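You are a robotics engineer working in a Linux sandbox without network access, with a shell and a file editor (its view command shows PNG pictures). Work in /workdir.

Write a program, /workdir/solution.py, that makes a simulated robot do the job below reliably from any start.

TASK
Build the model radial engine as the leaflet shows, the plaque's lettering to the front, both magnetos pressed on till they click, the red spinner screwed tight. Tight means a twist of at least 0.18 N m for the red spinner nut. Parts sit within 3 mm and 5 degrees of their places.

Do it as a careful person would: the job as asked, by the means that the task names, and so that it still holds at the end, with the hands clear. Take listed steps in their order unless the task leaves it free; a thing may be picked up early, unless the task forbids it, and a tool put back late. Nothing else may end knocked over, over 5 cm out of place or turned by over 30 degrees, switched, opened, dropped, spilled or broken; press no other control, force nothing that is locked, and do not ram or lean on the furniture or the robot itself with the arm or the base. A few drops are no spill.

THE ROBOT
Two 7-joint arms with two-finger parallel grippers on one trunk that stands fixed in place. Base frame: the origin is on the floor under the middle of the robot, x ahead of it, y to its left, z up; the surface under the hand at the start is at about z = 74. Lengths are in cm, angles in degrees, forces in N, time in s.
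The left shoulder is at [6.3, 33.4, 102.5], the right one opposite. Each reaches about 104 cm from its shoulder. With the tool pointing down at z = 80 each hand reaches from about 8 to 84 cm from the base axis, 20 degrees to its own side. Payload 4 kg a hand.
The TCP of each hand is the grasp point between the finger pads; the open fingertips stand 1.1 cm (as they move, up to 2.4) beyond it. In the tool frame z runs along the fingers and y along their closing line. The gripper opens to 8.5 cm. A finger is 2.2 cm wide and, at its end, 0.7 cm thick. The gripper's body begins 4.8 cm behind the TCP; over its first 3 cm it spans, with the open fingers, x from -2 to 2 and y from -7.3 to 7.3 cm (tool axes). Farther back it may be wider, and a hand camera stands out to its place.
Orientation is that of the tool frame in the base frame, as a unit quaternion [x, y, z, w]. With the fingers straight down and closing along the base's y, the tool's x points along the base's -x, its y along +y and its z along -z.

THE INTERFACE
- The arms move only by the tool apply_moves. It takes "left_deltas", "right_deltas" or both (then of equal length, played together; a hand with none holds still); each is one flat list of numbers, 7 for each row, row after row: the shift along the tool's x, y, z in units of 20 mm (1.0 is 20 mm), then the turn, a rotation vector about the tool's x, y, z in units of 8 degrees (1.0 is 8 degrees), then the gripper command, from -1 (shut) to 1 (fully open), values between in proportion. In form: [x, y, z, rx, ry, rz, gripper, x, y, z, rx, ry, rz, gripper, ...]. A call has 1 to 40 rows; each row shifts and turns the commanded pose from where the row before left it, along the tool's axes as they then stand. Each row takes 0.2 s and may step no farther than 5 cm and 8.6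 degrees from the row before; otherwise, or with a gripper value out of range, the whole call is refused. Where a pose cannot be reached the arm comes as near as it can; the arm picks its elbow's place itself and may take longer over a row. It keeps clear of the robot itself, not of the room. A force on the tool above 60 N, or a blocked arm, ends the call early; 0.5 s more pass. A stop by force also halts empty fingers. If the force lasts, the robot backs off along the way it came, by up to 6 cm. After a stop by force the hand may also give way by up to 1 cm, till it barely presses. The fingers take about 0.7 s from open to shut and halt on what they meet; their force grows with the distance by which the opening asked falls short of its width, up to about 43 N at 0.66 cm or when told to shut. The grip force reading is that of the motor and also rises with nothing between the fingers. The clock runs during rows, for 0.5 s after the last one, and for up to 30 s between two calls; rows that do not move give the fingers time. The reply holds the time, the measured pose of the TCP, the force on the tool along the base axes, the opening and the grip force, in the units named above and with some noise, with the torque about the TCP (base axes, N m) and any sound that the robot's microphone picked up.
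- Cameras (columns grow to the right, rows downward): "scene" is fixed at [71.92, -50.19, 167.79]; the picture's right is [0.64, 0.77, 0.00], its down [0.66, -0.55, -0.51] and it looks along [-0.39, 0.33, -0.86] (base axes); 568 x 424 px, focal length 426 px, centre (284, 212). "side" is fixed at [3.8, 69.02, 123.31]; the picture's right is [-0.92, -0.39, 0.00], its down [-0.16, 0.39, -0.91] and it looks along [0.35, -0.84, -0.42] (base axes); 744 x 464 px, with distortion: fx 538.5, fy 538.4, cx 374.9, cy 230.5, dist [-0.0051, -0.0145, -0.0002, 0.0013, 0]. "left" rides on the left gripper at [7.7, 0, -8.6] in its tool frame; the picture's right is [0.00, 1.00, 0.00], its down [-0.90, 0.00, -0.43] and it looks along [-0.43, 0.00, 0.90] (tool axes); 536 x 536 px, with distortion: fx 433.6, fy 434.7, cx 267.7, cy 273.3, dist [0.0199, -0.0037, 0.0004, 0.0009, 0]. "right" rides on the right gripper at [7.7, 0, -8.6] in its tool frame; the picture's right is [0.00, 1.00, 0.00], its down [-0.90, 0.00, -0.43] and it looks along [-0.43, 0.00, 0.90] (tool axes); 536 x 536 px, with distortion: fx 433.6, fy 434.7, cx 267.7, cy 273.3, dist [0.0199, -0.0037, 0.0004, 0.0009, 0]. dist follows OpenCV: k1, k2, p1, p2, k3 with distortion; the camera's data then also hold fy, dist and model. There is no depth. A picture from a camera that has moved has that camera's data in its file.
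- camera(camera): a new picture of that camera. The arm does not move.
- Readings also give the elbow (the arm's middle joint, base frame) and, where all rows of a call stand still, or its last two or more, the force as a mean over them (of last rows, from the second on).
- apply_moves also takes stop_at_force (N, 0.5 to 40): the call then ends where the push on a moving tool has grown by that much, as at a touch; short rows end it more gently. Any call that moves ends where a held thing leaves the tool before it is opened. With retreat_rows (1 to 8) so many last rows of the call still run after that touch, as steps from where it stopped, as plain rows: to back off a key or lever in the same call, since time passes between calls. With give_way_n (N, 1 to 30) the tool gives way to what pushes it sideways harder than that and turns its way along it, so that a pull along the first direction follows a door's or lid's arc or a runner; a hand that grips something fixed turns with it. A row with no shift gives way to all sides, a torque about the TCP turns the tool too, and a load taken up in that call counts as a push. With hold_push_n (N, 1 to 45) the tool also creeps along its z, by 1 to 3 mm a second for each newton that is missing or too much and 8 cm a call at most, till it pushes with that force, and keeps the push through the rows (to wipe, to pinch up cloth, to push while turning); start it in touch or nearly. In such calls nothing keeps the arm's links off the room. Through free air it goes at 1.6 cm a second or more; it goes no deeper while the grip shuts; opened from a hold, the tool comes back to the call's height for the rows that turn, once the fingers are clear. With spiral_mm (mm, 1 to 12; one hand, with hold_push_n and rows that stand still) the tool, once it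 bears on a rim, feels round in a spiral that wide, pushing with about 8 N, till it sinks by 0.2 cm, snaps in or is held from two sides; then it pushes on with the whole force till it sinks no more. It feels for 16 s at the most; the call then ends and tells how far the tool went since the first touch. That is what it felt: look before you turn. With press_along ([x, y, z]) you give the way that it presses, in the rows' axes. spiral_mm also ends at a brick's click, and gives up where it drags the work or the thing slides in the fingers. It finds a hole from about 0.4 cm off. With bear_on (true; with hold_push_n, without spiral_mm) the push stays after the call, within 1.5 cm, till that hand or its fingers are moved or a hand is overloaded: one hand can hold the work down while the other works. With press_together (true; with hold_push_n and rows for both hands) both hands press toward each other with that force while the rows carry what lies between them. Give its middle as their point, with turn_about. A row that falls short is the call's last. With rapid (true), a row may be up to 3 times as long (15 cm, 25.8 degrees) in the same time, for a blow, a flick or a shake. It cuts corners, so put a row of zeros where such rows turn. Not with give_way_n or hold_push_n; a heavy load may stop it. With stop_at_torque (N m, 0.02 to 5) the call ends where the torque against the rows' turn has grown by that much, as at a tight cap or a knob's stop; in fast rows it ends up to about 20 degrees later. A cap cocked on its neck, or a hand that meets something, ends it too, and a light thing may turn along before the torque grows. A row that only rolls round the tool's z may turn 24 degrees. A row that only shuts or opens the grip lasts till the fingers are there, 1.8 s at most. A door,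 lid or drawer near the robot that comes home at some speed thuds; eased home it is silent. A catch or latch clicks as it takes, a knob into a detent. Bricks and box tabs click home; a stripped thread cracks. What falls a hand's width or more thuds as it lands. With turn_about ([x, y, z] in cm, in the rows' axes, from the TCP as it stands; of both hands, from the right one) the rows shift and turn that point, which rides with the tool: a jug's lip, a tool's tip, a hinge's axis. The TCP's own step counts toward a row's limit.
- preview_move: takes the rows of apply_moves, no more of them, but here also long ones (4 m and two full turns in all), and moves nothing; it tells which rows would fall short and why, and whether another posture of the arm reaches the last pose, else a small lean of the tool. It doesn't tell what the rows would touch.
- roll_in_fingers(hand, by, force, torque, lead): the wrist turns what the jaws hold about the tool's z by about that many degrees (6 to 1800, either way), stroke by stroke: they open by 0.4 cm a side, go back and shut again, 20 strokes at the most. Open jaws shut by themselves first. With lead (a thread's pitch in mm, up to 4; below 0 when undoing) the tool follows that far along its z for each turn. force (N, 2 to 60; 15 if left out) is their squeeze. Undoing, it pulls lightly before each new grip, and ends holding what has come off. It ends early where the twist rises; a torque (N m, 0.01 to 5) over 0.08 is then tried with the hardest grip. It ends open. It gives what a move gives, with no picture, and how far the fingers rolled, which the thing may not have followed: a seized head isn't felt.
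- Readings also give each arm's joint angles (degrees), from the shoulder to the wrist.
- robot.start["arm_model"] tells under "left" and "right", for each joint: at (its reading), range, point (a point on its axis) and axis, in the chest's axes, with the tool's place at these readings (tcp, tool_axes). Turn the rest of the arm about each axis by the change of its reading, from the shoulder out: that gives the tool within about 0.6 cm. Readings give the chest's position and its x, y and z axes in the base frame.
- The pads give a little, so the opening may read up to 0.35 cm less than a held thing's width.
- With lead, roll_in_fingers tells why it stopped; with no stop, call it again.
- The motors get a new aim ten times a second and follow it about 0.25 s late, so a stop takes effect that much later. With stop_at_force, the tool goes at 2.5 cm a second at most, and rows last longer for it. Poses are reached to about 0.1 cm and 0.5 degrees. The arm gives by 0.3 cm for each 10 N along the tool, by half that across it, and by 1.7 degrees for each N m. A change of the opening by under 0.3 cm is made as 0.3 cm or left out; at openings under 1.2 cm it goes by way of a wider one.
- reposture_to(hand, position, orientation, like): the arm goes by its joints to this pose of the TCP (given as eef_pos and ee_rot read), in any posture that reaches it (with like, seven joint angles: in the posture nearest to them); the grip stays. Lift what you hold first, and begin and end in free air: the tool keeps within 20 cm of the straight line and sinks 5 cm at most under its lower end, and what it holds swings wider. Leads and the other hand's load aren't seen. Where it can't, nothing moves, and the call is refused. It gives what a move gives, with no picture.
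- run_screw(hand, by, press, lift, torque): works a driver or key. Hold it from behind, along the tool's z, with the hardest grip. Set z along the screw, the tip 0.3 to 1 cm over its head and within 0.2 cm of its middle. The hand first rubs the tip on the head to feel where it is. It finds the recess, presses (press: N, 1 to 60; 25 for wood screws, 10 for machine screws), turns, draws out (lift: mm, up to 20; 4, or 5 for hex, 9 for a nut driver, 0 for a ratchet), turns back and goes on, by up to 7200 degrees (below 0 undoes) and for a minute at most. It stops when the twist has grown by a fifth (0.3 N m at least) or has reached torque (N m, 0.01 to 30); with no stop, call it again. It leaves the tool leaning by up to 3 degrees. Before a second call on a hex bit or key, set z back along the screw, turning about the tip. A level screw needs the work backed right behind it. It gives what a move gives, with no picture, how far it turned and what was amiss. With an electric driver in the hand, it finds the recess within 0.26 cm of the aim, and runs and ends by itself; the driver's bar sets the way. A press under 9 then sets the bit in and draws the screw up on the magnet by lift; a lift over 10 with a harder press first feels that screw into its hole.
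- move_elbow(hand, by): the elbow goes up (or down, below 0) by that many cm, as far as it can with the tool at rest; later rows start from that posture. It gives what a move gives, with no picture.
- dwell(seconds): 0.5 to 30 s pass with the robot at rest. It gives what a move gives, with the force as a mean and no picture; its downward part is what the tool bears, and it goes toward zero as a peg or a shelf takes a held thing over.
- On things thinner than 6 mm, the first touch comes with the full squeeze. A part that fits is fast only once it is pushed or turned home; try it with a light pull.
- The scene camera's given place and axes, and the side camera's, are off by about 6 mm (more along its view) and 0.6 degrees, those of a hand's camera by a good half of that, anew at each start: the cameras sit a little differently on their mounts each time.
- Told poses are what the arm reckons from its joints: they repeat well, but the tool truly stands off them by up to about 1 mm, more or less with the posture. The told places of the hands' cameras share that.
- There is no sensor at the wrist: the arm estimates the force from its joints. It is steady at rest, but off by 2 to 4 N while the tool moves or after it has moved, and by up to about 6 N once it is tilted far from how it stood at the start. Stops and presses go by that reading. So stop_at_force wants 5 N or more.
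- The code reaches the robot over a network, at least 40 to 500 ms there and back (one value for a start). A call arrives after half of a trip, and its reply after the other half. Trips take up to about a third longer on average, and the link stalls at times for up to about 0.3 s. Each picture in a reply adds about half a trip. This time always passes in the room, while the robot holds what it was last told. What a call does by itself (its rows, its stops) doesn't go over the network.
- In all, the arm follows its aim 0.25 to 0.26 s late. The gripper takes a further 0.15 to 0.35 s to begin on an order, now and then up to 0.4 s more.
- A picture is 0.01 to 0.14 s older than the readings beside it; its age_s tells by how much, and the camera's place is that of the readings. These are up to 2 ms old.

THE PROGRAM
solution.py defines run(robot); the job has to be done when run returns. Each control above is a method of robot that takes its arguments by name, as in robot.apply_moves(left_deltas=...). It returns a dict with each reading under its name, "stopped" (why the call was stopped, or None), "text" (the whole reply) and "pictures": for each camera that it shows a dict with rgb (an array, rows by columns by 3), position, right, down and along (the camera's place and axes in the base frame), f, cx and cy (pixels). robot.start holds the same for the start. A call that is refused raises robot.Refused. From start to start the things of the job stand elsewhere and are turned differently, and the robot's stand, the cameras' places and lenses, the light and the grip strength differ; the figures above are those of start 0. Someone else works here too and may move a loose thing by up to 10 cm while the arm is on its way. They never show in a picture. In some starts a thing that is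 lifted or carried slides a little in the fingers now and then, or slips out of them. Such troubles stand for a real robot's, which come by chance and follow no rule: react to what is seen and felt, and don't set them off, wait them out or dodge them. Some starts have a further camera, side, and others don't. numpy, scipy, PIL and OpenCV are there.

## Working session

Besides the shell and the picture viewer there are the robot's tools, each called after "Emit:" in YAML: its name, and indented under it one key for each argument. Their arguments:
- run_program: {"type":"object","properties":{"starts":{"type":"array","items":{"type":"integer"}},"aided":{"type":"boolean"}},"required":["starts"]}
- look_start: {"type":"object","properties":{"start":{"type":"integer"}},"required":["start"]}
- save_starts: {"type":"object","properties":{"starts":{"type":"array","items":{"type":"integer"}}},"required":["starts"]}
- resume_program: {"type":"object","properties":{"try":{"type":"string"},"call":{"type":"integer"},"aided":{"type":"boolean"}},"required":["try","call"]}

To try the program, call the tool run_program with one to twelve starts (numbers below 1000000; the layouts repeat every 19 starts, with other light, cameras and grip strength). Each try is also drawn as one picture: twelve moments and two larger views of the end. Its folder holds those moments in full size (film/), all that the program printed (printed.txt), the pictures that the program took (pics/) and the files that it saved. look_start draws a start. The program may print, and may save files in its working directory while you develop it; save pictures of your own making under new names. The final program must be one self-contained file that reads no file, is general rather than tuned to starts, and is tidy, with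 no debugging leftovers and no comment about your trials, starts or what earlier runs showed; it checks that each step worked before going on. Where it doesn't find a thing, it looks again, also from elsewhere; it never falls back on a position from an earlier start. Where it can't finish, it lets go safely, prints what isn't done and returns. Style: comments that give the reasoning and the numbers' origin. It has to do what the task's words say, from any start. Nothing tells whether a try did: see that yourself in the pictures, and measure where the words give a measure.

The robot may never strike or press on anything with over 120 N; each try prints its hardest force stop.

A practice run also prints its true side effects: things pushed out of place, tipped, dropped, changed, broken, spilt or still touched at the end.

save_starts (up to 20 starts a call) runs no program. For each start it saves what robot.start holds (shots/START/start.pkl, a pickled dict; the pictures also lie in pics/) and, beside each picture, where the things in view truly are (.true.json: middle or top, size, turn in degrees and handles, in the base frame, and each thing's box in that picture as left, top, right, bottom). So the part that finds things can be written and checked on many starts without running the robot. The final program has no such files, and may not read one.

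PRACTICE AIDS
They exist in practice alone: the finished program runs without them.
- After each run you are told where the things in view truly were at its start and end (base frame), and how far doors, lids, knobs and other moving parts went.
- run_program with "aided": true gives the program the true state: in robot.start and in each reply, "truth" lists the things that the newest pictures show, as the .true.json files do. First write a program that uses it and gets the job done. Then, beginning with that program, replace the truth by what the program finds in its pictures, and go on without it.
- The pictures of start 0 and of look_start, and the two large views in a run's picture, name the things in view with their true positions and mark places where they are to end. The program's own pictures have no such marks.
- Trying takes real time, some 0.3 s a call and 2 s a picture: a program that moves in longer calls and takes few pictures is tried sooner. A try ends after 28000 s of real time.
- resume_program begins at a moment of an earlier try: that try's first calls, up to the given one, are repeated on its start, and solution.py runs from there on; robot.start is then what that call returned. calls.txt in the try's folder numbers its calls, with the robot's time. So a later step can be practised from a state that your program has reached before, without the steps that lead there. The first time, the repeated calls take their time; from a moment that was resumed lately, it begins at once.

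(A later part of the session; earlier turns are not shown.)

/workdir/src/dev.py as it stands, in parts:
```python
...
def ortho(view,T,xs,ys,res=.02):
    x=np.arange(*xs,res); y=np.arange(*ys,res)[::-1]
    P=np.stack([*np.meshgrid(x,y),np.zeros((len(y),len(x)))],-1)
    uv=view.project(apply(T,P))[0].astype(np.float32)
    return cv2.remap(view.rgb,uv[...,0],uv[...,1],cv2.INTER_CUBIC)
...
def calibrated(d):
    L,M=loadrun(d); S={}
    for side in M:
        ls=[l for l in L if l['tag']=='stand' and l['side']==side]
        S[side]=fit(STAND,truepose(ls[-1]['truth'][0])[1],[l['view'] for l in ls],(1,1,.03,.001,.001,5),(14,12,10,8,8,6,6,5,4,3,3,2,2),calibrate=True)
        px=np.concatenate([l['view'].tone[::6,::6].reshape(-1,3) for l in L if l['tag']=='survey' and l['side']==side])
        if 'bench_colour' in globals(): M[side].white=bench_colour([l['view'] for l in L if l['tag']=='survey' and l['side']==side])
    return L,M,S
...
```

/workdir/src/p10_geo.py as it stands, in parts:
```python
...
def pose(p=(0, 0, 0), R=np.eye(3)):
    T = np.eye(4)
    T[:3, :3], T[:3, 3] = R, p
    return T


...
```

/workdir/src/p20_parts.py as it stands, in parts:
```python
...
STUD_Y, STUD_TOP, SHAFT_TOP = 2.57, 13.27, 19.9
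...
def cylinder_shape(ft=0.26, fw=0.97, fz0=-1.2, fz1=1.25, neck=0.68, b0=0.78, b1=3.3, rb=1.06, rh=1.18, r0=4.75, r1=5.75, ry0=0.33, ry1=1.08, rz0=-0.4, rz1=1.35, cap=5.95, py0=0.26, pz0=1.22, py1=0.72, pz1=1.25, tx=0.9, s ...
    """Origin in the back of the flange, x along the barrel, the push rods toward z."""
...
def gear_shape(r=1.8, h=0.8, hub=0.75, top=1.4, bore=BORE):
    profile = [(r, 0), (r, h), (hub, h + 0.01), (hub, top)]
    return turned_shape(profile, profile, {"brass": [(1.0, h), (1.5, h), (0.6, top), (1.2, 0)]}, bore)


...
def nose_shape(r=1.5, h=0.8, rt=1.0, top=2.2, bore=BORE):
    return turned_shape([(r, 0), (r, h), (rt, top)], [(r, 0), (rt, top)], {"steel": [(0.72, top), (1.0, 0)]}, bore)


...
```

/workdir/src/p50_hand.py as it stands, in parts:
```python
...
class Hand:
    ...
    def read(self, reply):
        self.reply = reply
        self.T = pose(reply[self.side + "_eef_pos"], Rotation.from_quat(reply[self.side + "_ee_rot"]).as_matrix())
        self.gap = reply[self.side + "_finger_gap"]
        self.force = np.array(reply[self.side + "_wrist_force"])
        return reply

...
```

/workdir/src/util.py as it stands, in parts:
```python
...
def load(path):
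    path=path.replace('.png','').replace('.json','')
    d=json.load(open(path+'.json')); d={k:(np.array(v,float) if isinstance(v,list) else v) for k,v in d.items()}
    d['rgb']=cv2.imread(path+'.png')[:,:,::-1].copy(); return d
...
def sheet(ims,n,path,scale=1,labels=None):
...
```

```bash
cd /workdir && cat src/p10_geo.py src/p20_parts.py
```

```text
import itertools

import cv2
import numpy as np
from scipy import ndimage
from scipy.spatial.transform import Rotation

# ---------------------------------------------------------------------------
# Geometry: lengths in cm, angles in degrees, poses as 4 x 4 matrices
# ---------------------------------------------------------------------------

X, Y, UP = np.eye(3)
norm = np.linalg.norm
inv = np.linalg.inv


def unit(v):
    return v / np.maximum(norm(v, axis=-1, keepdims=True), 1e-9)


def wrap(angle, period=360):
    return (angle + period / 2) % period - period / 2


def rot(vector):
    return Rotation.from_rotvec(np.array(vector, float), degrees=True).as_matrix()


def rotvec(R):
    return Rotation.from_matrix(R[:3, :3]).as_rotvec(degrees=True)


def flat(angle):
    """The level unit vector(s) at this bearing."""
    a = np.radians(angle)
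    return np.stack([np.cos(a), np.sin(a), 0 * a], -1)


def bearing(v):
    return np.degrees(np.arctan2(v[..., 1], v[..., 0]))


def swing(a, b):
    """The shortest rotation vector that takes direction a to direction b."""
    axis = np.cross(a, b)
    return unit(axis) * np.degrees(np.arctan2(norm(axis), np.dot(a, b)))


def angle(a, b):
    return np.degrees(np.arctan2(norm(np.cross(a, b)), np.dot(a, b)))


def pose(p=(0, 0, 0), R=np.eye(3)):
    T = np.eye(4)
    T[:3, :3], T[:3, 3] = R, p
    return T


def turn(vector):
    return pose(R=rot(vector))


def shifted(T, by):
    return pose(T[:3, 3] + by, T[:3, :3])


def turned(T, vector):
    """T turned about its own origin; the vector is in the outer frame."""
    return pose(T[:3, 3], rot(vector) @ T[:3, :3])


def apply(T, points):
    return np.asarray(points) @ T[:3, :3].T + T[:3, 3]


def apart(A, B):
    return norm(A[:3, 3] - B[:3, 3])


def grid(*axes):
    return np.stack(np.meshgrid(*axes, indexing="ij"), -1).reshape(-1, len(axes)).astype(float)


def span(a, b, step):
    """From a to b, both included, in steps of at most this size."""
    return np.linspace(a, b, int(np.ceil(abs(b - a) / step - 1e-6)) + 1)


class Shape:
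    """A rigid thing: the edges and colours that show in a picture, and its solid."""

    def __init__(self, spacing=0.15):
        self.spacing = spacing
        self.edges = np.zeros((0, 7))  # point, direction, weight of sharp edges
        self.skin = np.zeros((0, 6))  # point, normal of round faces, which show as outlines
        self.hull = np.zeros((0, 3))  # points that may touch the ground
        self.paints = []  # (colour, points)
        self.solids = []  # functions: points -> distance outside the solid

    def distance(self, points):
        return np.min([solid(points) for solid in self.solids], axis=0)

    def line(self, a, b, weight=1.0, spacing=None):
        a, b = np.array(a, float), np.array(b, float)
        n = max(1, round(norm(b - a) / (spacing or self.spacing)))
        points = a + np.outer((np.arange(n) + 0.5) / n, b - a)
        self.edges = np.r_[self.edges, np.c_[points, np.tile([*unit(b - a), weight], (n, 1))]]

    def loop(self, corners, **how):
        for a, b in zip(corners, np.roll(corners, -1, axis=0)):
            self.line(a, b, **how)

    def ring(self, radius, z, frame=np.eye(4), weight=1.0):
        n = int(np.clip(2 * np.pi * radius / self.spacing, 20, 72))
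        a = np.arange(n) * 360 / n
        rows = np.c_[apply(frame, radius * flat(a) + z * UP), flat(a + 90) @ frame[:3, :3].T, [weight] * n]
        self.edges = np.r_[self.edges, rows]

    def lathe(self, profile, frame=np.eye(4), bore=0.0, outline=True):
        """A turned body; the profile lists (radius, z) with rising z."""
        radii, heights = np.array(profile, float).T
        around, back = flat(np.arange(0, 360, 6.0)), inv(frame)
        for (r0, z0), (r1, z1) in zip(profile, profile[1:]):
            n = round((z1 - z0) / self.spacing) if outline else 0
            normals = unit(around * (z1 - z0) + UP * (r0 - r1)) @ frame[:3, :3].T
            for f in (np.arange(n) + 0.5) / max(n, 1):
                points = apply(frame, around * (r0 + f * (r1 - r0)) + UP * (z0 + f * (z1 - z0)))
                self.skin = np.r_[self.skin, np.c_[points, normals]]
        for r, z in profile:
            self.hull = np.r_[self.hull, apply(frame, around[::4] * r + UP * z)]

        def solid(points):
            p = apply(back, points)
            r, z = np.hypot(p[..., 0], p[..., 1]), p[..., 2]
            out = np.maximum(r - np.interp(z, heights, radii), np.maximum(heights[0] - z, z - heights[-1]))
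            return np.maximum(out, bore - r) if bore else out
        self.solids.append(solid)

    def box(self, xs, ys, zs, weight=1.0):
        corners = grid(xs, ys, zs)
        for a, b in itertools.combinations(corners, 2):
            if weight and np.count_nonzero(a != b) == 1:
                self.line(a, b, weight)
        self.hull = np.r_[self.hull, corners]
        middle, half = corners.mean(0), np.ptp(corners, axis=0) / 2
        self.solids.append(lambda points: (np.abs(points - middle) - half).max(-1))

    def paint(self, colour, points):
        self.paints.append((colour, np.array(points, float)))

    def paint_rings(self, colour, rings, frame=np.eye(4)):
        around = flat(np.arange(0, 360, 30.0))
        self.paint(colour, apply(frame, np.concatenate([around * r + UP * z for r, z in rings])))

    def unhidden(self, points, eye):
        """Which points the shape itself does not hide from an eye (both in its own frame)."""
        reach = np.geomspace(0.12, norm(np.ptp(self.hull, axis=0)), 26)
        rays = points[:, None] + unit(eye - points)[:, None] * reach[:, None]
        return self.distance(rays).min(1, initial=1) > -0.025

    def contours(self, eye):
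        """The edge and outline samples that show from there, as rows like those of self.edges."""
        sight = unit(eye - self.skin[:, :3])
        grazing = np.abs((sight * self.skin[:, 3:]).sum(1)) < 0.052  # half the 6 degree step of lathe
        along = unit(np.cross(self.skin[grazing, 3:], sight[grazing]))
        rows = np.r_[self.edges, np.c_[self.skin[grazing, :3], along, np.ones(len(along))]]
        return rows[self.unhidden(rows[:, :3], eye)]


# ---------------------------------------------------------------------------
# The kit and the gripper. Sizes are measured on calibrated close-up pictures.
# ---------------------------------------------------------------------------

BENCH = 74.0  # the bench top, as the task states
BOARD = 0.9  # thickness of the two wooden boards on which the kit is laid out

# The stand's frame: origin on the bench under the shaft, x toward the plaque, z up.
DECK, GROOVE_X, GROOVE_TOP = 1.73, 10.08, 2.6
CASE_TOP, CASE_FACE, SLOT_FLOOR, SLOT_BACK = 10.54, 3.68, 7.93, 2.97
SLOTS = 180 + np.arange(7) * 360 / 7
STUD_Y, STUD_TOP, SHAFT_TOP = 2.57, 13.27, 19.9
BORE = 0.425


def fingertip(gap):
    """How far the fingertips stand beyond the TCP: they swing on 5.7 cm links, from 1.1 (open) to 2.4 (shut)."""
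    return np.sqrt(5.715 ** 2 - (gap / 2 - 0.55) ** 2) - 3.27


def finger_boxes(gap, margin=0.0):
    """Corners of boxes around each finger's pad, its backing and its joint, in the tool's frame."""
    tip, m = fingertip(gap), margin
    return [grid([-wide - m, wide + m], [side * (gap / 2 - m), side * (gap / 2 + thick + m)], [tip - high, tip - low + m])
            for side in (-1, 1) for wide, thick, low, high in ((1.1, 0.7, 0, 3.8), (1.1, 1.35, 0.7, 4), (1.4, 3.1, 4, 5.5))]


def stand_shape():
    s = Shape(0.2)
    s.box([-6.5, 11.3], [-6.5, 6.5], [0, DECK], 0)
    for z in (0, DECK):
        s.loop([(-6.5, -6.5, z), (11.3, -6.5, z), (11.3, 6.5, z), (-6.5, 6.5, z)], spacing=0.5)
    s.box([GROOVE_X - 0.5, GROOVE_X + 0.5], [-3.15, 3.15], [DECK, GROOVE_TOP], 0)
    for x, y in ((0.21, 2.85), (0.49, 3.15)):
        s.loop([(GROOVE_X + i * x, j * y, GROOVE_TOP) for i, j in ((-1, -1), (1, -1), (1, 1), (-1, 1))], spacing=0.3)
    corner = CASE_FACE * np.tan(np.pi / 7)
    half = [(SLOT_BACK, 1.17), (3.51, 1.17), (3.51, 0.87), (CASE_FACE, 0.87), (CASE_FACE, corner)]
    face = [(x, -y, CASE_TOP) for x, y in half[-2::-1]] + [(x, y, CASE_TOP) for x, y in half]
    s.loop(np.concatenate([apply(turn(UP * a), face) for a in SLOTS]))
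    for a in SLOTS:
        for end in ((CASE_FACE, -corner, 7.5), (CASE_FACE, corner, CASE_TOP)):
            s.line(*apply(turn(UP * a), [end, (CASE_FACE, corner, 7.5)]), spacing=0.3)
    s.solids.append(lambda p: np.maximum((p @ flat(SLOTS).T).max(-1) - CASE_FACE,
                                         np.maximum(p[..., 2] - CASE_TOP, 7.5 - p[..., 2])))
    s.lathe([(2.4, DECK), (2.4, 2.1), (1.5, 2.2), (1.5, 6.4), (3.2, 6.5), (3.2, 7.5)], outline=False)
    for y, top in ((0, SHAFT_TOP), (-STUD_Y, STUD_TOP), (STUD_Y, STUD_TOP)):
        s.lathe([(0.4, CASE_TOP), (0.4, top - 0.25), (0.29, top)], pose(Y * y))
        s.ring(0.29, top, pose(Y * y))
    s.paint_rings("slate", [(1.5, CASE_TOP), (2.5, CASE_TOP)])
    s.paint("dim", grid(span(-5.7, 10.5, 1.5), span(-5.7, 5.7, 1.5), [DECK]))
    s.paint("brass", grid([GROOVE_X - 0.35, GROOVE_X + 0.35], span(-3, 3, 0.5), [GROOVE_TOP]))
    return s


def cylinder_shape(ft=0.26, fw=0.97, fz0=-1.2, fz1=1.25, neck=0.68, b0=0.78, b1=3.3, rb=1.06, rh=1.18, r0=4.75, r1=5.75, ry0=0.33, ry1=1.08, rz0=-0.4, rz1=1.35, cap=5.95, py0=0.26, pz0=1.22, py1=0.72, pz1=1.25, tx=0.9, sx=4.1, sz=1.5):
    """Origin in the back of the flange, x along the barrel, the push rods toward z."""
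    s = Shape(0.14)
    s.box([0, ft], [-fw, fw], [fz0, fz1], 1.5)
    axis = turn(Y * 90)
    s.lathe([(neck, ft), (neck, b0)], axis)
    s.lathe([(rb, b0), (rb, b1)], axis)
    s.lathe([(rh, b1), (rh, r0)], axis)
    s.ring(rb, b0, axis, 0.5)
    s.ring(rh, b1, axis)
    for side in (-1, 1):
        s.box([r0, r1], [side * ry0, side * ry1], [rz0, rz1], 0.7)
        s.box([r1, cap], [side * 0.42, side * 1.0], [-0.25, 1.25], 0)
        s.loop([(cap, side * y, z) for y, z in ((0.42, -0.25), (1.0, -0.25), (1.0, 1.25), (0.42, 1.25))], weight=0.7)
        foot, head = np.array([tx, side * py0, pz0]), np.array([r0, side * py1, pz1])
        s.lathe([(0.11, 0), (0.11, norm(head - foot))], pose(foot, rot(swing(UP, head - foot))))
        s.paint("steel", grid([5.05, 5.25, 5.45], [side * 0.6, side * 0.8], [rz0, rz1]))
        s.paint("steel", grid([5.05, 5.45], [side * ry1], [-0.1, 0.3, 0.7, 1.1]))
    s.paint_rings("black", [(rb, x) for x in (1.1, 1.7, 2.3, 2.9)], axis)
    s.paint_rings("busy", [(rh, x) for x in (3.7, 4.3)], axis)
    return s


def plaque_shape():
    """Origin in the middle of its lower edge, the lettering toward x."""
    s = Shape(0.2)
    s.box([-0.15, 0.15], [-2.8, 2.8], [0, 2.7], 0)
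    s.loop([(-0.15, -2.8, 2.7), (0.15, -2.8, 2.7), (0.15, 2.8, 2.7), (-0.15, 2.8, 2.7)])
    for x, y in grid([-0.15, 0.15], [-2.8, 2.8]):
        s.line((x, y, 0.3), (x, y, 2.7), 2)
    s.paint("brass", grid([-0.15, 0.15], span(-2.5, 2.5, 0.5), [1.3, 1.9, 2.5]))
    s.paint("brass", grid([0], span(-2.6, 2.6, 0.3), [2.7]))
    return s


def turned_shape(profile, rings, paints, bore=BORE):
    """A round part: origin in the middle of its foot. Rings and paints are given as (radius, z)."""
    s = Shape()
    s.lathe(profile, bore=bore)
    for ring in rings:
        s.ring(*ring)
    if bore:
        s.ring(bore, 0, weight=2)
        s.ring(bore, profile[-1][1], weight=2)
    for colour, places in paints.items():
        s.paint_rings(colour, places)
    return s


def washer_shape(radius, height, colour, bore=BORE):
    middle = (radius + BORE) / 2
    rims = [(radius, 0), (radius, height)]
    return turned_shape(rims, rims, {colour: [(middle, 0), (middle, height)] + [(radius, height / 2)] * (colour == "brass")}, bore)


def gear_shape(r=1.8, h=0.8, hub=0.75, top=1.4, bore=BORE):
    profile = [(r, 0), (r, h), (hub, h + 0.01), (hub, top)]
    return turned_shape(profile, profile, {"brass": [(1.0, h), (1.5, h), (0.6, top), (1.2, 0)]}, bore)


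def cover_shape(lip=3.55, r=3.45, h=1.8, boss=1.5, top=2.8, hy=STUD_Y, hr=0.44, bore=BORE):
    profile = [(lip, 0), (lip, 0.3), (r, 0.31), (r, h), (boss, h + 0.01), (boss, top)]
    s = turned_shape(profile, profile[:1] + profile[3:], {"slate": [(1.0, top), (2.0, h), (3.2, h), (3.2, 0)]}, bore)
    for y in (-hy, hy):
        s.ring(hr, h, pose(Y * y), 2)
    return s


def nose_shape(r=1.5, h=0.8, rt=1.0, top=2.2, bore=BORE):
    return turned_shape([(r, 0), (r, h), (rt, top)], [(r, 0), (rt, top)], {"steel": [(0.72, top), (1.0, 0)]}, bore)


def magneto_shape(r=0.92, h=1.3, rc=0.83, sh=1.95, top=2.2):
    return turned_shape([(r, 0), (r, h), (rc, h + 0.01), (rc, sh), (0.65, (sh + top) / 2 + 0.03), (0.2, top)],
                        [(r, 0), (r, h), (rc, sh)],
                        {"black": [(r, 0.4), (r, 0.9)], "maroon": [(0.3, top), (rc, sh), (rc, 1.6)]}, 0)


def spinner_shape(r=1.4, r1=1.37, r2=1.22, r3=0.92, r4=0.5, top=3.2):
    profile = [(r, 0), (r, 0.9), (r1, 1.4), (r2, 1.95), (r3, 2.5), (r4, 2.98), (0.1, top)]
    return turned_shape(profile, [(r, 0), (r, 0.9)][:2], {"red": profile[1:-1] + [(r, 0.3), (1.0, 0)]}, 0)


def propeller_shape(w0=0.68, w1=0.72, w2=1.1, w3=0.95, w4=0.7, d0=0.3, d1=0.35, d2=0.4, d3=0.25, d4=0.15, zc=0.7, bore=BORE):
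    """The blades lie along y."""
    s = washer_shape(1.4, 1.4, "brown", bore)
    stations = [(1.4, w0, d0), (3.2, w1, d1), (6.5, w2, d2), (10.5, w3, d3), (11.8, w4, d4), (12.5, 0.15, 0)]
    for side in (-1, 1):
        for edge in (-1, 1):
            rim = [(side * edge * wide, side * y, zc - edge * rise) for y, wide, rise in stations]
            s.hull = np.r_[s.hull, rim]
            for a, b in zip(rim, rim[1:]):
                s.line(a, b, 0.7, 0.4)
        s.paint("brown", grid([-0.3, 0.3], side * span(2, 11, 0.7), [0.9]))
        s.paint("yellow", grid([-0.25, 0, 0.25], side * span(11.55, 12.05, 0.15), [0.9]))
    s.solids.append(lambda p: np.maximum((np.abs(p - UP * 0.7) - [0.9, 12.5, 0.2]).max(-1), 0.5 - np.abs(p[..., 1])))
    return s


STAND = stand_shape()
SHAPES = {"plaque": plaque_shape(), "cylinder": cylinder_shape(), "cam gear": gear_shape(), "front cover": cover_shape(),
          "magneto": magneto_shape(), "nose case": nose_shape(), "thrust collar": washer_shape(1.0, 1.0, "brass"),
          "propeller": propeller_shape(), "hub plate": washer_shape(1.4, 0.8, "steel"), "spinner": spinner_shape()}


def box_points(corners, step):
    """Points on the faces of an upright box."""
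    low, high = corners.min(0), corners.max(0)
    points = grid(*(span(a, b, step) for a, b in zip(low, high)))
    return points[(np.isclose(points, low) | np.isclose(points, high)).any(1)]


# The knuckles, the box behind the hand, the camera with its stalk, the white sensor head and the wrist.
BODY = np.concatenate(
    [box_points(grid(*box), 1.0) for box in (
        ([-2, 2], [-6.3, 6.3], [-9.5, -6]), ([-2, 2], [-5.3, 5.3], [-6, -4.5]), ([-5.4, -2.7], [-1.6, 1.6], [-12, -8.3]),
        ([6.3, 9.5], [-1.4, 1.4], [-11.5, -8.4]), ([3.5, 6.5], [-0.5, 0.5], [-12, -10.4]), ([3.5, 7.8], [-4.5, 4.5], [-16.5, -14.2]))]
    + [3.9 * flat(np.arange(0, 360, 20.0)) - UP * z for z in (10.2, 12, 14, 17, 20, 24, 28)])


def finger_points(gap):
    return np.concatenate([box_points(corners, 0.6) for corners in finger_boxes(gap)])
```

```bash
cd /workdir && cat src/p30_view.py src/p40_find.py src/p50_hand.py src/dev.py src/util.py
```

```text
# ---------------------------------------------------------------------------
# Pictures, and fitting shapes to them
# ---------------------------------------------------------------------------

def sample(image, uv):
    uv = uv.astype(np.float32)
    return cv2.remap(image, uv[..., 0], uv[..., 1], cv2.INTER_LINEAR, borderMode=cv2.BORDER_REPLICATE)


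def faint_edge(colour):
    """The change per pixel that counts as half an edge: about three times the cameras' grain."""
    return 1.5 + 0.03 * colour.mean(-1)


class Mount:
    """How a hand camera truly sits: a small pose, in its own axes, after the one that is told."""

    def __init__(self):
        self.error = np.eye(4)
        self.white = np.ones(3)  # the colour in which it shows the bench top


class View:
    """One picture with its camera."""

    def __init__(self, picture, mount, tool=None, gap=None):
        self.rgb = np.asarray(picture["rgb"], np.uint8)
        self.mount, self.tool = mount, tool
        axes = np.c_[picture["right"], picture["down"], picture["along"]]
        self.told = pose(picture["position"], Rotation.from_matrix(axes).as_matrix())
        self.focal = np.array([picture["f"], picture.get("fy", picture["f"])], float)
        self.centre = np.array([picture["cx"], picture["cy"]], float)
        self.dist = np.array(picture.get("dist", np.zeros(5)), float)
        self.size = np.array(self.rgb.shape[1::-1])
        self.tone = cv2.GaussianBlur(self.rgb.astype(np.float32), (0, 0), 0.6)
        self.free = np.ones(self.rgb.shape[:2], np.uint8)  # 0 where the fingers hide the scene
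        if tool is not None:
            for corners in finger_boxes(gap, 0.12):
                outline = self.project(apply(tool, corners))[0]
                cv2.fillConvexPoly(self.free, cv2.convexHull(outline.round().astype(np.int32)), 0)
        self._cues = {}

    @property
    def camera(self):
        return self.told @ self.mount.error

    def project(self, points):
        """Pixels of base-frame points (OpenCV's lens model), and the points in the camera's frame."""
        local = apply(inv(self.camera), points)
        x, y = np.moveaxis(np.clip(local[..., :2] / np.maximum(local[..., 2:], 0.1), -2, 2), -1, 0)
        k1, k2, p1, p2, k3 = self.dist
        r2 = x * x + y * y
        radial = 1 + r2 * (k1 + r2 * (k2 + r2 * k3))
        bent = np.stack([x * radial + 2 * p1 * x * y + p2 * (r2 + 2 * x * x),
                         y * radial + 2 * p2 * x * y + p1 * (r2 + 2 * y * y)], -1)
        return bent * self.focal + self.centre, local

    def shows(self, uv, border=4):
        inside = ((uv > border) & (uv < self.size - 1 - border)).all(-1)
        u, v = np.moveaxis(np.clip(uv, 0, self.size - 1).astype(int), -1, 0)
        return inside & (self.free[v, u] > 0)

    def trace(self, rows, T):
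        """Contour samples of a shape at pose T: base points, pixels, camera points, normals, weights."""
        points = apply(T, rows[:, :3])
        uv, local = self.project(points)
        run = self.project(points + 0.01 * rows[:, 3:6] @ T[:3, :3].T)[0] - uv
        length = norm(run, axis=1) * local[:, 2] / (0.01 * self.focal[0])  # edges seen end-on count less
        weight = rows[:, 6] * np.clip(length, 0, 1) * self.shows(uv)
        return points, uv, local, unit(run)[:, ::-1] * [1, -1], weight

    def nearest_edges(self, uv, normal, reach):
        """For each sample the likeliest like-directed edge within reach: its offset (px) and worth (0..1)."""
        steps = np.arange(-np.ceil(reach) - 1, np.ceil(reach) + 1.25, 0.5)
        line = uv[:, None] + steps[:, None] * normal[:, None]
        aside = (normal[:, ::-1] * [1, -1])[:, None]
        left, middle, right = (sample(self.tone, line + k * aside) for k in (-1, 0, 1))
        profile = (left + middle + right) / 3
        across = norm(profile[:, 2:] - profile[:, :-2], axis=2)
        along = norm(right - left, axis=2)[:, 2:-2] / 2
        before, here, after = across[:, :-2], across[:, 1:-1], across[:, 2:]
        offset = steps[2:-2] + np.clip(0.25 * (after - before) / np.maximum(2 * here - before - after, 1e-6), -0.5, 0.5)
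        faint = faint_edge(profile[:, 2:-2])
        worth = here ** 2 / (here ** 2 + 6 * along ** 2 + faint ** 2) * ((here >= before) & (here > after))
        best = (worth * here ** 0.25 * np.exp(-1.5 * (offset / reach) ** 2)).argmax(1)
        rows = np.arange(len(uv))
        return offset[rows, best], worth[rows, best]


# How far a fit may stray from its first guess: x, y, z in cm, then turns about them in degrees.
FREE = (1, 1, 1, 20, 20, 20)
LEVEL = (1, 1, 1, 1e-3, 1e-3, 20)


def fit(shape, T, views, slack=FREE, reaches=(5, 4, 3, 2, 2), held=False, calibrate=False):
    """Pull a shape's contours onto the edges of several pictures (robust Gauss-Newton).

    With held, T is a pose in the tool's frame. With calibrate, the mount of the views' camera is
    fitted too. Returns the pose and the share of the contours that lies on edges.
    """
    frames = [view.tool if held else np.eye(4) for view in views]
    mount = views[0].mount
    # The mount is off by about 3.5 mm and 0.35 degrees, as the task states.
    sigma = np.array([*slack, *((0.35,) * 6 if calibrate else (1e-5,) * 6)], float)
    strayed = np.r_[np.zeros(6), mount.error[:3, 3], rotvec(mount.error)] * calibrate
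    for k, reach in enumerate(reaches):
        if k in (0, len(reaches) // 2):
            contours = [shape.contours(apply(inv(F @ T), view.camera[:3, 3])) for view, F in zip(views, frames)]
        slopes, offsets, weights, total = [np.zeros((0, 12))], [[]], [[]], 1e-6
        for view, F, rows in zip(views, frames, contours):
            points, uv, local, normal, weight = view.trace(rows, F @ T)
            if not weight.any():
                continue
            offset, worth = view.nearest_edges(uv, normal, reach)
            depth = np.maximum(local[:, 2:], 1)
            in_camera = np.c_[normal, -(normal * local[:, :2] / depth).sum(1)] * view.focal[0] / depth
            in_frame = in_camera @ view.camera[:3, :3].T @ F[:3, :3]
            lever = apply(inv(F), points) - T[:3, 3]
            slopes.append(np.c_[in_frame, np.radians(np.cross(lever, in_frame)),
                                -in_camera, -np.radians(np.cross(local, in_camera))])
            offsets.append(offset)
            weights.append(weight * worth)
            total += weight.sum()
        J, offset, weight = np.concatenate(slopes), np.concatenate(offsets), np.concatenate(weights)
        step = np.zeros(12)
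        for _ in range(4):
            w = weight / (1 + ((offset - J @ step) / (0.35 * reach)) ** 2) ** 2
            step = np.linalg.solve((J.T * w) @ J + np.diag(sigma ** -2), (J.T * w) @ offset - strayed / sigma ** 2)
        strayed += step
        T = turned(shifted(T, step[:3]), step[3:6])
        if calibrate:
            mount.error = mount.error @ pose(step[6:9], rot(step[9:]))
    return T, (weight * np.exp(-0.5 * ((offset - J @ step) / 0.8) ** 2)).sum() / total


def bench_colour(views):
    """The colour of the pale bench top, which fills much of a survey picture, scaled to a mean of 1."""
    pixels = np.concatenate([view.tone[::6, ::6].reshape(-1, 3) for view in views])
    pixels = pixels[(pixels.min(1) > np.percentile(pixels.min(1), 60)) & (pixels.max(1) < 250)]
    colour = np.median(pixels / pixels.mean(1, keepdims=True), axis=0)
    return (colour / colour.mean()).astype(np.float32)


# ---------------------------------------------------------------------------
# Moving an arm
# ---------------------------------------------------------------------------

CAMERA_AT, CAMERA_ALONG, CAMERA_SLANT = np.array([7.7, 0, -8.6]), np.array([-0.431, 0, 0.902]), 25.5
TRAVEL = BENCH + SHAFT_TOP + 6.5  # at this height of the TCP, the fingers and their load clear the shaft


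class Trouble(Exception):
    """A step did not work."""


def attitude(yaw, lean=(0, 0, 0)):
    """Fingers down and the camera facing this bearing, then leaned by a level rotation vector."""
    return rot(lean) @ rot(UP * yaw) @ np.diag([-1.0, 1, -1])


def yaw_and_lean(T):
    lean = swing(-UP, T[:3, 2])
    return bearing(rot(-lean) @ -T[:3, 0]), lean


def viewpoint(target, distance, yaw, slant=CAMERA_SLANT):
    """The tool pose from which the camera looks at the target, this far from straight down."""
    R = attitude(yaw, flat(yaw - 90) * (slant - CAMERA_SLANT))
    return pose(target - R @ (CAMERA_AT + distance * CAMERA_ALONG), R)


class Hand:
    def __init__(self, robot, side):
        self.robot, self.side = robot, side
        self.sign = 1 if side == "left" else -1
        model = robot.start["arm_model"][side]
        joints = np.array(model["point"])
        self.shoulder = np.array(robot.start["chest position"]) + [*joints[0, :2], joints[1, 2]]
        self.upper, self.fore = norm(joints[3] - joints[1]), norm(joints[5] - joints[3])
        self.neck = norm(model["tcp"] - joints[5])
        self.mount = Mount()
        self.command = 1.0
        self.read(robot.start)

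    def read(self, reply):
        self.reply = reply
        self.T = pose(reply[self.side + "_eef_pos"], Rotation.from_quat(reply[self.side + "_ee_rot"]).as_matrix())
        self.gap = reply[self.side + "_finger_gap"]
        self.force = np.array(reply[self.side + "_wrist_force"])
        return reply

    def arm(self, T):
        """Wrist and elbow for a tool pose, with the elbow as high as it goes."""
        wrist = T[:3, 3] - self.neck * T[:3, 2]
        line, length = unit(wrist - self.shoulder), norm(wrist - self.shoulder)
        along = np.clip((self.upper ** 2 - self.fore ** 2 + length ** 2) / (2 * length), 0, self.upper)
        return wrist, self.shoulder + along * line + np.sqrt(self.upper ** 2 - along ** 2) * unit(UP - line * line[2])

    def reaches(self, T):
        """Within the elbow's (2 to 145 degrees) and the wrist's (117 degrees) range, with some to spare."""
        wrist, elbow = self.arm(T)
        outward = unit(np.cross(UP, wrist - self.shoulder))
        bend = swing(wrist - elbow, T[:3, 2])
        return 20 < angle(elbow - self.shoulder, wrist - elbow) < 142 and norm(bend) < 113 and bend @ outward > 8

    def twist(self, T):
        """The last joint's angle for a tool pose; its stops are at 175 degrees either way."""
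        wrist, elbow = self.arm(T)
        hinge = np.cross(T[:3, 2], wrist - elbow)
        return np.degrees(np.arctan2(hinge @ T[:3, 0], hinge @ T[:3, 1]))

    def eased(self, T):
        """The pose, leaned toward or away from the shoulder as little as it takes to reach it."""
        axis = unit(np.cross(T[:3, 3] - self.shoulder, UP))
        leans = (turned(T, axis * a) for a in sorted(range(-60, 61, 3), key=abs))
        return next((lean for lean in leans if self.reaches(lean)), T)

    def rows(self, poses, step, unwind):
        """Rows through the poses. They start from the measured pose, which takes out what the last move left."""
        rows, here = [], self.T
        twist = self.sign * self.reply[self.side + "_joint angles"][6]
        for goal in poses:
            start, (yaw0, lean0), (yaw1, lean1) = here, yaw_and_lean(here), yaw_and_lean(goal)
            spin = wrap(yaw1 - yaw0)
            twist += wrap(bearing(self.arm(goal)[0] - self.shoulder) - bearing(self.arm(start)[0] - self.shoulder)) - spin
            twist += wrap(self.twist(goal) - twist)
            if goal is unwind:  # go round the other way where the short way meets the last joint's stop
                spin, twist = spin + twist - wrap(twist), wrap(twist)
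            n = int(max(apart(start, goal) / step, (abs(spin) + norm(lean1 - lean0)) / 8.4)) + 1
            for f in np.arange(1, n + 1) / n:
                there = pose(start[:3, 3] + f * (goal[:3, 3] - start[:3, 3]),
                             attitude(yaw0 + f * spin, lean0 + f * (lean1 - lean0)))
                delta = inv(here) @ there
                rows.append([*delta[:3, 3] / 2, *rotvec(delta) / 8, self.command])
                here = there
        return rows

    def still(self, count):
        return [[0] * 6 + [self.command]] * count

    def play(self, rows, **options):
        """Returns why the move was stopped, or None."""
        for i in range(0, len(rows), 40):
            deltas = {self.side + "_deltas": [float(x) for row in rows[i:i + 40] for x in row]}
            if self.read(self.robot.apply_moves(**deltas, **options))["stopped"]:
                break
        return self.reply["stopped"]

    def go(self, *poses, step=4.0, rest=0, unwind=None, **options):
        return self.play(self.rows(poses, step, unwind) + self.still(rest), **options)

    def travel(self, goal):
        """Up, across above everything on the bench, and down to the goal."""
        if self.arm(self.T)[1][2] - self.reply[self.side + "_elbow"][2] > 1.5:
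            # Left to itself the elbow drifts outward, where there is a wall.
            self.read(self.robot.move_elbow(hand=self.side, by=30))
        up, over = (self.eased(shifted(T, UP * max(0, TRAVEL - T[2, 3]))) for T in (self.T, goal))
        return self.go(up, over, goal, rest=1, unwind=over)

    def open_to(self, gap):
        self.command = float(np.clip(gap / 4.25 - 1, -1, 1))
        return self.play(self.still(2))

    def picture(self):
        return View(self.robot.camera(camera=self.side)["pictures"][self.side], self.mount, self.T, self.gap)


import glob,json,sys,time,pickle,os
sys.path.insert(0,'/workdir/src')
from util import load,sheet,tri,onz
for _f in sorted(glob.glob('/workdir/src/p[0-9]*.py')): exec(compile(open(_f).read(),_f,'exec'))
from scipy.optimize import least_squares
np.set_printoptions(precision=3,suppress=True,linewidth=170)
def draw(view,shape,T,zoom=4,half=None,dots=True):
    rows=shape.contours(apply(inv(T),view.camera[:3,3])); _,uv,_,n,w=view.trace(rows,T)
    c=(uv.min(0)+uv.max(0))/2; h=half or int(np.ptp(uv,axis=0).max()/2+12)
    if zoom>20: zoom=zoom/(2*h)
    M=np.array([[zoom,0,(h-c[0])*zoom],[0,zoom,(h-c[1])*zoom]],float); S=int(round(2*h*zoom))
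    im=cv2.warpAffine(view.rgb,M,(S,S),flags=cv2.INTER_CUBIC)
    if dots:
      for p,ww in zip(uv@M[:,:2].T+M[:,2],w):
        if ww>0: cv2.circle(im,tuple((p*8).round().astype(int)),5,(0,255,0),-1,cv2.LINE_8,3)
    return im
def ortho(view,T,xs,ys,res=.02):
    x=np.arange(*xs,res); y=np.arange(*ys,res)[::-1]
    P=np.stack([*np.meshgrid(x,y),np.zeros((len(y),len(x)))],-1)
    uv=view.project(apply(T,P))[0].astype(np.float32)
    return cv2.remap(view.rgb,uv[...,0],uv[...,1],cv2.INTER_CUBIC)
def ticks(im,xs,ys,res,step=.5):
    im=im.copy()
    for x in np.arange(np.ceil(xs[0]/step)*step,xs[1],step):
        for y in np.arange(np.ceil(ys[0]/step)*step,ys[1],step):
            p=(int(round((x-xs[0])/res)),int(round(im.shape[0]-1-(y-ys[0])/res)))
            cv2.circle(im,p,2 if abs(x)+abs(y)<1e-6 else 1,(255,0,0) if abs(x-round(x))+abs(y-round(y))<1e-6 else (0,255,0),-1)
    return im
def loadrun(d):
    L=json.load(open(d+'/log.json')); F=[f for f in sorted(glob.glob(d+'/pics/*.png'),key=lambda f:int(f.split('/')[-1].split('_')[0])) if '/000_' not in f]
    M={'left':Mount(),'right':Mount()}
    for l,f in zip(L,F): l['view']=View(load(f),M[l['side']],np.array(l['T']),l['gap']); l['file']=f
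    return L,M
def tune(build,par,free,items,rounds=4,slack=FREE,calibrate=False,reaches=(3,2,2)):
    """items: list of [T,views]; joint GN on shape params with poses (and mounts) marginalised"""
    for it in range(rounds):
        sh=build(**par); dS=[build(**{**par,k:par[k]+1e-4}) for k in free]
        H=np.eye(len(free))*20; g=np.zeros(len(free)); sc=[]
        for item in items:
            item[0],s=fit(sh,item[0],item[1],slack,reaches,calibrate=calibrate); sc.append(s); T=item[0]
            Js,os_,ws=[],[],[]
            for v in item[1]:
                eye=apply(inv(T),v.camera[:3,3]); sight=unit(eye-sh.skin[:,:3]); gz=np.abs((sight*sh.skin[:,3:]).sum(1))<.052
                al=unit(np.cross(sh.skin[gz,3:],sight[gz])); rows=np.r_[sh.edges,np.c_[sh.skin[gz,:3],al,np.ones(len(al))]]; vis=sh.unhidden(rows[:,:3],eye); rows=rows[vis]
                P,uv,local,n,w=v.trace(rows,T); o,worth=v.nearest_edges(uv,n,reaches[0] if it<rounds-2 else 2)
                ic=np.c_[n,-(n*local[:,:2]/local[:,2:]).sum(1)]*v.focal[0]/local[:,2:]; iw=ic@v.camera[:3,:3].T
                Jp=np.stack([(((np.r_[d.edges[:,:3],d.skin[gz,:3]][vis]-rows[:,:3])/1e-4)@T[:3,:3].T*iw).sum(1) if d.edges.shape==sh.edges.shape and d.skin.shape==sh.skin.shape else 0*o for d in dS],1)
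                Js.append(np.c_[Jp,iw,np.radians(np.cross(P-T[:3,3],iw)),-ic,-np.radians(np.cross(local,ic))]); os_.append(o); ws.append(w*worth/(1+(o/(2 if it<rounds-2 else 1))**2)**2)
            J=np.concatenate(Js);o=np.concatenate(os_);w=np.concatenate(ws);k=len(free)
            A=(J.T*w)@J+np.diag(np.r_[np.zeros(k),np.array([*slack,*((.35,)*6 if calibrate else (1e-5,)*6)],float)**-2]); b=(J.T*w)@o
            H+=A[:k,:k]-A[:k,k:]@np.linalg.solve(A[k:,k:],A[k:,:k]); g+=b[:k]-A[:k,k:]@np.linalg.solve(A[k:,k:],b[k:])
        d=np.linalg.solve(H,g)
        for k_,x in zip(free,d): par[k_]=round(float(par[k_]+x),3)
    print(np.round(sc,2),par)
    return par
NAMES={'engine cylinder':'cylinder','brass plaque':'plaque','wooden propeller':'propeller'}
def truepose(t):
    n=NAMES.get(t['name'],t['name']); c=np.array(t['centre'],float)
    if n=='engine stand': return n,pose([*(c-2.4*flat(t['yaw']-90))[:2],74],rot(UP*(t['yaw']-90)))
    if n=='cylinder': return n,pose(c,rot(UP*t['yaw']))@pose([-2.98,0,-.15])
    return n,pose([*c[:2],t['foot_top_z'][0]],rot(UP*(t['yaw']-90)))
def calibrated(d):
    L,M=loadrun(d); S={}
    for side in M:
        ls=[l for l in L if l['tag']=='stand' and l['side']==side]
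        S[side]=fit(STAND,truepose(ls[-1]['truth'][0])[1],[l['view'] for l in ls],(1,1,.03,.001,.001,5),(14,12,10,8,8,6,6,5,4,3,3,2,2),calibrate=True)
        px=np.concatenate([l['view'].tone[::6,::6].reshape(-1,3) for l in L if l['tag']=='survey' and l['side']==side])
        if 'bench_colour' in globals(): M[side].white=bench_colour([l['view'] for l in L if l['tag']=='survey' and l['side']==side])
    return L,M,S
DATA=sorted(glob.glob('/workdir/runs/00[67]_*'))
import numpy as np, cv2, json, glob, pickle
def load(path):
    path=path.replace('.png','').replace('.json','')
    d=json.load(open(path+'.json')); d={k:(np.array(v,float) if isinstance(v,list) else v) for k,v in d.items()}
    d['rgb']=cv2.imread(path+'.png')[:,:,::-1].copy(); return d
def K(p): return np.array([[p['f'],0,p['cx']],[0,p.get('fy',p['f']),p['cy']],[0,0,1.]])
def Rc(p): return np.c_[p['right'],p['down'],p['along']]
def ray(p,uv):
    uv=np.array(uv,float).reshape(-1,1,2)
    n=cv2.undistortPoints(uv,K(p),np.array(p.get('dist',np.zeros(5)),float)).reshape(-1,2)
    return np.c_[n,np.ones(len(n))]@Rc(p).T
def onz(p,uv,z):
    r=ray(p,uv); return p['position']+r*((z-p['position'][2])/r[:,2:3])
def proj(p,X):
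    X=np.array(X,float).reshape(-1,3); c=(X-p['position'])@Rc(p)
    return cv2.projectPoints(c,np.zeros(3),np.zeros(3),K(p),np.array(p.get('dist',np.zeros(5)),float))[0].reshape(-1,2)
def tri(obs):
    A=np.zeros((3,3));b=np.zeros(3)
    for p,uv in obs:
        r=ray(p,uv)[0]; r/=np.linalg.norm(r); M=np.eye(3)-np.outer(r,r); A+=M; b+=M@p['position']
    return np.linalg.solve(A,b)
def sheet(ims,n,path,scale=1,labels=None):
    ims=[cv2.resize(i,None,fx=scale,fy=scale,interpolation=cv2.INTER_CUBIC if scale>1 else cv2.INTER_AREA) if scale!=1 else i.copy() for i in ims]
    h=max(i.shape[0] for i in ims); w=max(i.shape[1] for i in ims)
    out=np.zeros((h*((len(ims)+n-1)//n),w*n,3),np.uint8)
    for k,i in enumerate(ims):
        if i.ndim==2: i=np.dstack([i]*3)
        i=np.ascontiguousarray(i)
        if labels is not None: cv2.putText(i,str(labels[k]),(3,14),0,.45,(255,255,0),1)
        out[k//n*h:k//n*h+i.shape[0],k%n*w:k%n*w+i.shape[1]]=i
    cv2.imwrite(path,out[:,:,::-1])
```

```bash
cd /workdir && tail -60 solution.py && cat runs/007_start19/log.json | python3 -c "
import json,sys
L=json.load(sys.stdin)
print(len(L)); print([ (l['tag'],l['side']) for l in L]); print(json.dumps(L[0]['truth'])[:1500])"
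```

```text
    def play(self, rows, **options):
        """Returns why the move was stopped, or None."""
        for i in range(0, len(rows), 40):
            deltas = {self.side + "_deltas": [float(x) for row in rows[i:i + 40] for x in row]}
            if self.read(self.robot.apply_moves(**deltas, **options))["stopped"]:
                break
        return self.reply["stopped"]

    def go(self, *poses, step=4.0, rest=0, unwind=None, **options):
        return self.play(self.rows(poses, step, unwind) + self.still(rest), **options)

    def travel(self, goal):
        """Up, across above everything on the bench, and down to the goal."""
        if self.arm(self.T)[1][2] - self.reply[self.side + "_elbow"][2] > 1.5:
            # Left to itself the elbow drifts outward, where there is a wall.
            self.read(self.robot.move_elbow(hand=self.side, by=30))
        up, over = (self.eased(shifted(T, UP * max(0, TRAVEL - T[2, 3]))) for T in (self.T, goal))
        return self.go(up, over, goal, rest=1, unwind=over)

    def open_to(self, gap):
        self.command = float(np.clip(gap / 4.25 - 1, -1, 1))
        return self.play(self.still(2))

    def picture(self):
        return View(self.robot.camera(camera=self.side)["pictures"][self.side], self.mount, self.T, self.gap)


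import json
def run(robot):
    L=Hand(robot,'left'); R=Hand(robot,'right'); log=[]
    state={'truth':robot.start['truth']}
    def look(H,tag,T,far=True):
        st=H.travel(T) if far else H.go(T,rest=1)
        if st or apart(T,H.T)>.4 or norm(rotvec(inv(T)@H.T))>2: print('short',H.side,tag,st,apart(T,H.T).round(1),T[:3,3].round(0),H.reply[H.side+'_joint angles'])
        r=robot.camera(camera=H.side); state['truth']=r['truth']
        log.append(dict(tag=tag,side=H.side,T=H.T.tolist(),gap=H.gap,q=H.reply[H.side+'_joint angles'],tw=H.twist(H.T),t=H.reply['time_s'],truth=r['truth']))
    def park(H): H.travel(pose([36,40*H.sign,106],attitude(60*H.sign)))
    def stand():
        st=state['truth'][0]; return pose([*(np.array(st['centre'])-2.4*flat(st['yaw']-90))[:2],74],rot(UP*(st['yaw']-90)))
    pts=np.r_[BODY,finger_points(8.5)]
    def ok(H,T): return H.reaches(T) and STAND.distance(apply(inv(stand())@T,pts)).min()>1.5 and STAND.distance(apply(inv(stand())@shifted(T,UP*5),pts)).min()>1.5
    park(R)
    for H in (L,R):
        for x,y,sl in ((34,12,5),(60,12,22),(60,39,22),(34,39,5)):
            tg=np.array((x,y*H.sign,75.))
            look(H,'survey',viewpoint(tg,43/np.cos(np.radians(sl)),bearing(tg-H.shoulder)+H.sign*30,sl))
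        for k,(dy,sl,d,off) in enumerate(((30,30,25,4),(130,15,24,-4),(215,0,23,4),(300,25,25,-4))):
            c=stand()[:3,3]+UP*11; yaw=bearing(c-H.shoulder)+H.sign*dy
            look(H,'stand',H.eased(viewpoint(c+off*flat(yaw+90),d,yaw,sl)))
        for i,t in enumerate(state['truth']):
            if i==0 or (H is L)!=(t['name'] in ('engine cylinder','brass plaque')): continue
            if t['name']=='engine cylinder' and t['tilt']<2 and t['centre'][2]>76 and i%3: continue
            c=np.array(t['centre'])
            y0=t['yaw']+180 if t['name']=='engine cylinder' else bearing(c-H.shoulder)+H.sign*60
            for dy in (0,45,-45,90,-90,135,-135,180):
                B=H.eased(viewpoint(c,18,y0+dy)); A=H.eased(B@pose([-5,2.5,-2]))
                if ok(H,A) and ok(H,B): look(H,i,A); look(H,i,B,False); break
        park(H)
    json.dump(log,open('log.json','w'))
38
[('survey', 'left'), ('survey', 'left'), ('survey', 'left'), ('survey', 'left'), ('stand', 'left'), ('stand', 'left'), ('stand', 'left'), ('stand', 'left'), (2, 'left'), (2, 'left'), (3, 'left'), (3, 'left'), (6, 'left'), (6, 'left'), (8, 'left'), (8, 'left'), ('survey', 'right'), ('survey', 'right'), ('survey', 'right'), ('survey', 'right'), ('stand', 'right'), ('stand', 'right'), ('stand', 'right'), ('stand', 'right'), (9, 'right'), (9, 'right'), (10, 'right'), (10, 'right'), (11, 'right'), (11, 'right'), (12, 'right'), (12, 'right'), (13, 'right'), (13, 'right'), (14, 'right'), (14, 'right'), (15, 'right'), (15, 'right')]
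[{"name": "engine stand", "centre": [37.4, -11.4, 83.9], "size": [13.0, 17.8, 19.9], "yaw": 109.0, "tilt": 0, "foot_top_z": [74.0, 93.9]}, {"name": "engine cylinder", "centre": [29.0, 15.3, 76.3], "size": [6.0, 2.6, 2.7], "yaw": -19.0, "tilt": 0, "foot_top_z": [74.9, 77.6]}, {"name": "engine cylinder", "centre": [25.9, 8.6, 76.2], "size": [6.0, 2.6, 2.7], "yaw": -30.0, "tilt": 4, "foot_top_z": [74.7, 77.8]}, {"name": "engine cylinder", "centre": [26.8, 2.5, 76.2], "size": [6.0, 2.6, 2.7], "yaw": -4.0, "tilt": 3, "foot_top_z": [74.7, 77.8]}, {"name": "engine cylinder", "centre": [38.0, 21.7, 76.3], "size": [6.0, 2.6, 2.7], "yaw": 2.0, "tilt": 0, "foot_top_z": [74.9, 77.6]}, {"name": "engine cylinder", "centre": [44.3, 10.3, 76.3], "size": [6.0, 2.6, 2.7], "yaw": -81.0, "tilt": 0, "foot_top_z": [74.9, 77.6]}, {"name": "engine cylinder", "centre": [40.8, 28.8, 75.3], "size": [6.0, 2.6, 2.7], "yaw": 4.0, "tilt": 90, "foot_top_z": [73.8, 76.7]}, {"name": "engine cylinder", "centre": [38.8, 11.5, 76.3], "size": [6.0, 2.6, 2.7], "yaw": 64.0, "tilt": 0, "foot_top_z": [74.9, 77.6]}, {"name": "brass plaque", "centre": [47.5, 9.0, 76.2], "size": [5.6, 0.3, 2.7], "yaw": -88.0, "tilt": 0, "foot_top_z": [74.9, 77.6]}, {"name": "cam gear", "centre": [45.0, -36.8, 75.6], "size": [3.8, 3.8, 1.4], "yaw": 178.0, "tilt": 0, "foot_top_z": [74.9, 76.3]}, {"name": "front cover", "centre": [44.5, -28.8, 76.3], "size": [7.2, 7.0, 2.8], "yaw": -94.0, "tilt": 0, "foot_top_z": [74.9, 77.7]}, {"name": "n
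```

View /workdir/start0/pics/000_scene.png

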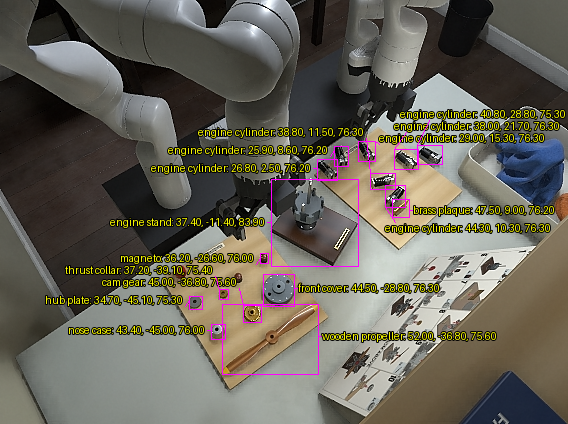

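```bash
cd /workdir && python3 - <<'E'
import re
p='src/p20_parts.py'; s=open(p).read()
s=re.sub(r'def cylinder_shape\(.*\):','def cylinder_shape(ft=0.25, fw=0.976, fz0=-1.2, fz1=1.25, neck=0.65, b0=0.8, b1=3.26, rb=1.13, rh=1.25, r0=4.73, r1=5.69, ry0=0.36, ry1=1.09, rz0=-0.59, rz1=1.3, cap=5.98, py0=0.29, pz0=1.34, py1=0.73, pz1=1.22, tx=0.9):',s)
s=s.replace('def gear_shape(r=1.8, h=0.8, hub=0.75','def gear_shape(r=1.89, h=0.77, hub=0.78').replace('lip=3.55, r=3.45, h=1.8, boss=1.5, top=2.8, hy=STUD_Y, hr=0.44','lip=3.6, r=3.43, h=1.83, boss=1.47, top=2.8, hy=STUD_Y, hr=0.41')
s=s.replace('nose_shape(r=1.5, h=0.8, rt=1.0','nose_shape(r=1.5, h=0.87, rt=1.09').replace('r=0.92, h=1.3, rc=0.83, sh=1.95, top=2.2','r=0.9, h=1.54, rc=0.86, sh=1.99, top=2.2')
s=s.replace('w0=0.68, w1=0.72, w2=1.1, w3=0.95, w4=0.7, d0=0.3, d1=0.35, d2=0.4, d3=0.25, d4=0.15, zc=0.7','w0=0.71, w1=0.75, w2=1.14, w3=0.97, w4=0.68, d0=0.32, d1=0.5, d2=0.54, d3=0.25, d4=0.2, zc=0.71').replace('BORE = 0.425','BORE = 0.415')
open(p,'w').write(s)
E
cat > /tmp/a.py <<'E'
exec(open('/workdir/src/dev.py').read())
L,M,S=calibrated('/workdir/runs/007_start19')
print(S)
ims=[]
for l in L:
    if l['tag']=='survey' and l['side']=='right': ims.append(ortho(l['view'],pose([0,0,76]),(25,60),(-55,-20),.07))
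sheet(ims[2:],2,'/workdir/v/a.png')
print([ (t['name'],t['centre'],t['yaw']) for t in L[0]['truth'][9:]])
E
python3 /tmp/a.py
```

```text
{'left': (array([[  0.949,  -0.316,  -0.   ,  35.005],
       [  0.316,   0.949,  -0.   , -12.217],
       [  0.   ,   0.   ,   1.   ,  74.022],
       [  0.   ,   0.   ,   0.   ,   1.   ]]), np.float64(0.6981703672190722)), 'right': (array([[  0.949,  -0.316,  -0.   ,  35.185],
       [  0.316,   0.949,   0.   , -12.149],
       [  0.   ,  -0.   ,   1.   ,  73.957],
       [  0.   ,   0.   ,   0.   ,   1.   ]]), np.float64(0.700465084520204))}
[('cam gear', [45.0, -36.8, 75.6], 178.0), ('front cover', [44.5, -28.8, 76.3], -94.0), ('nose case', [43.4, -45.0, 76.0], -94.0), ('thrust collar', [37.2, -39.1, 75.4], -121.0), ('wooden propeller', [52.0, -36.8, 75.6], -94.0), ('hub plate', [34.7, -45.1, 75.3], -174.0), ('magneto', [36.2, -26.6, 76.0], 73.0)]
```

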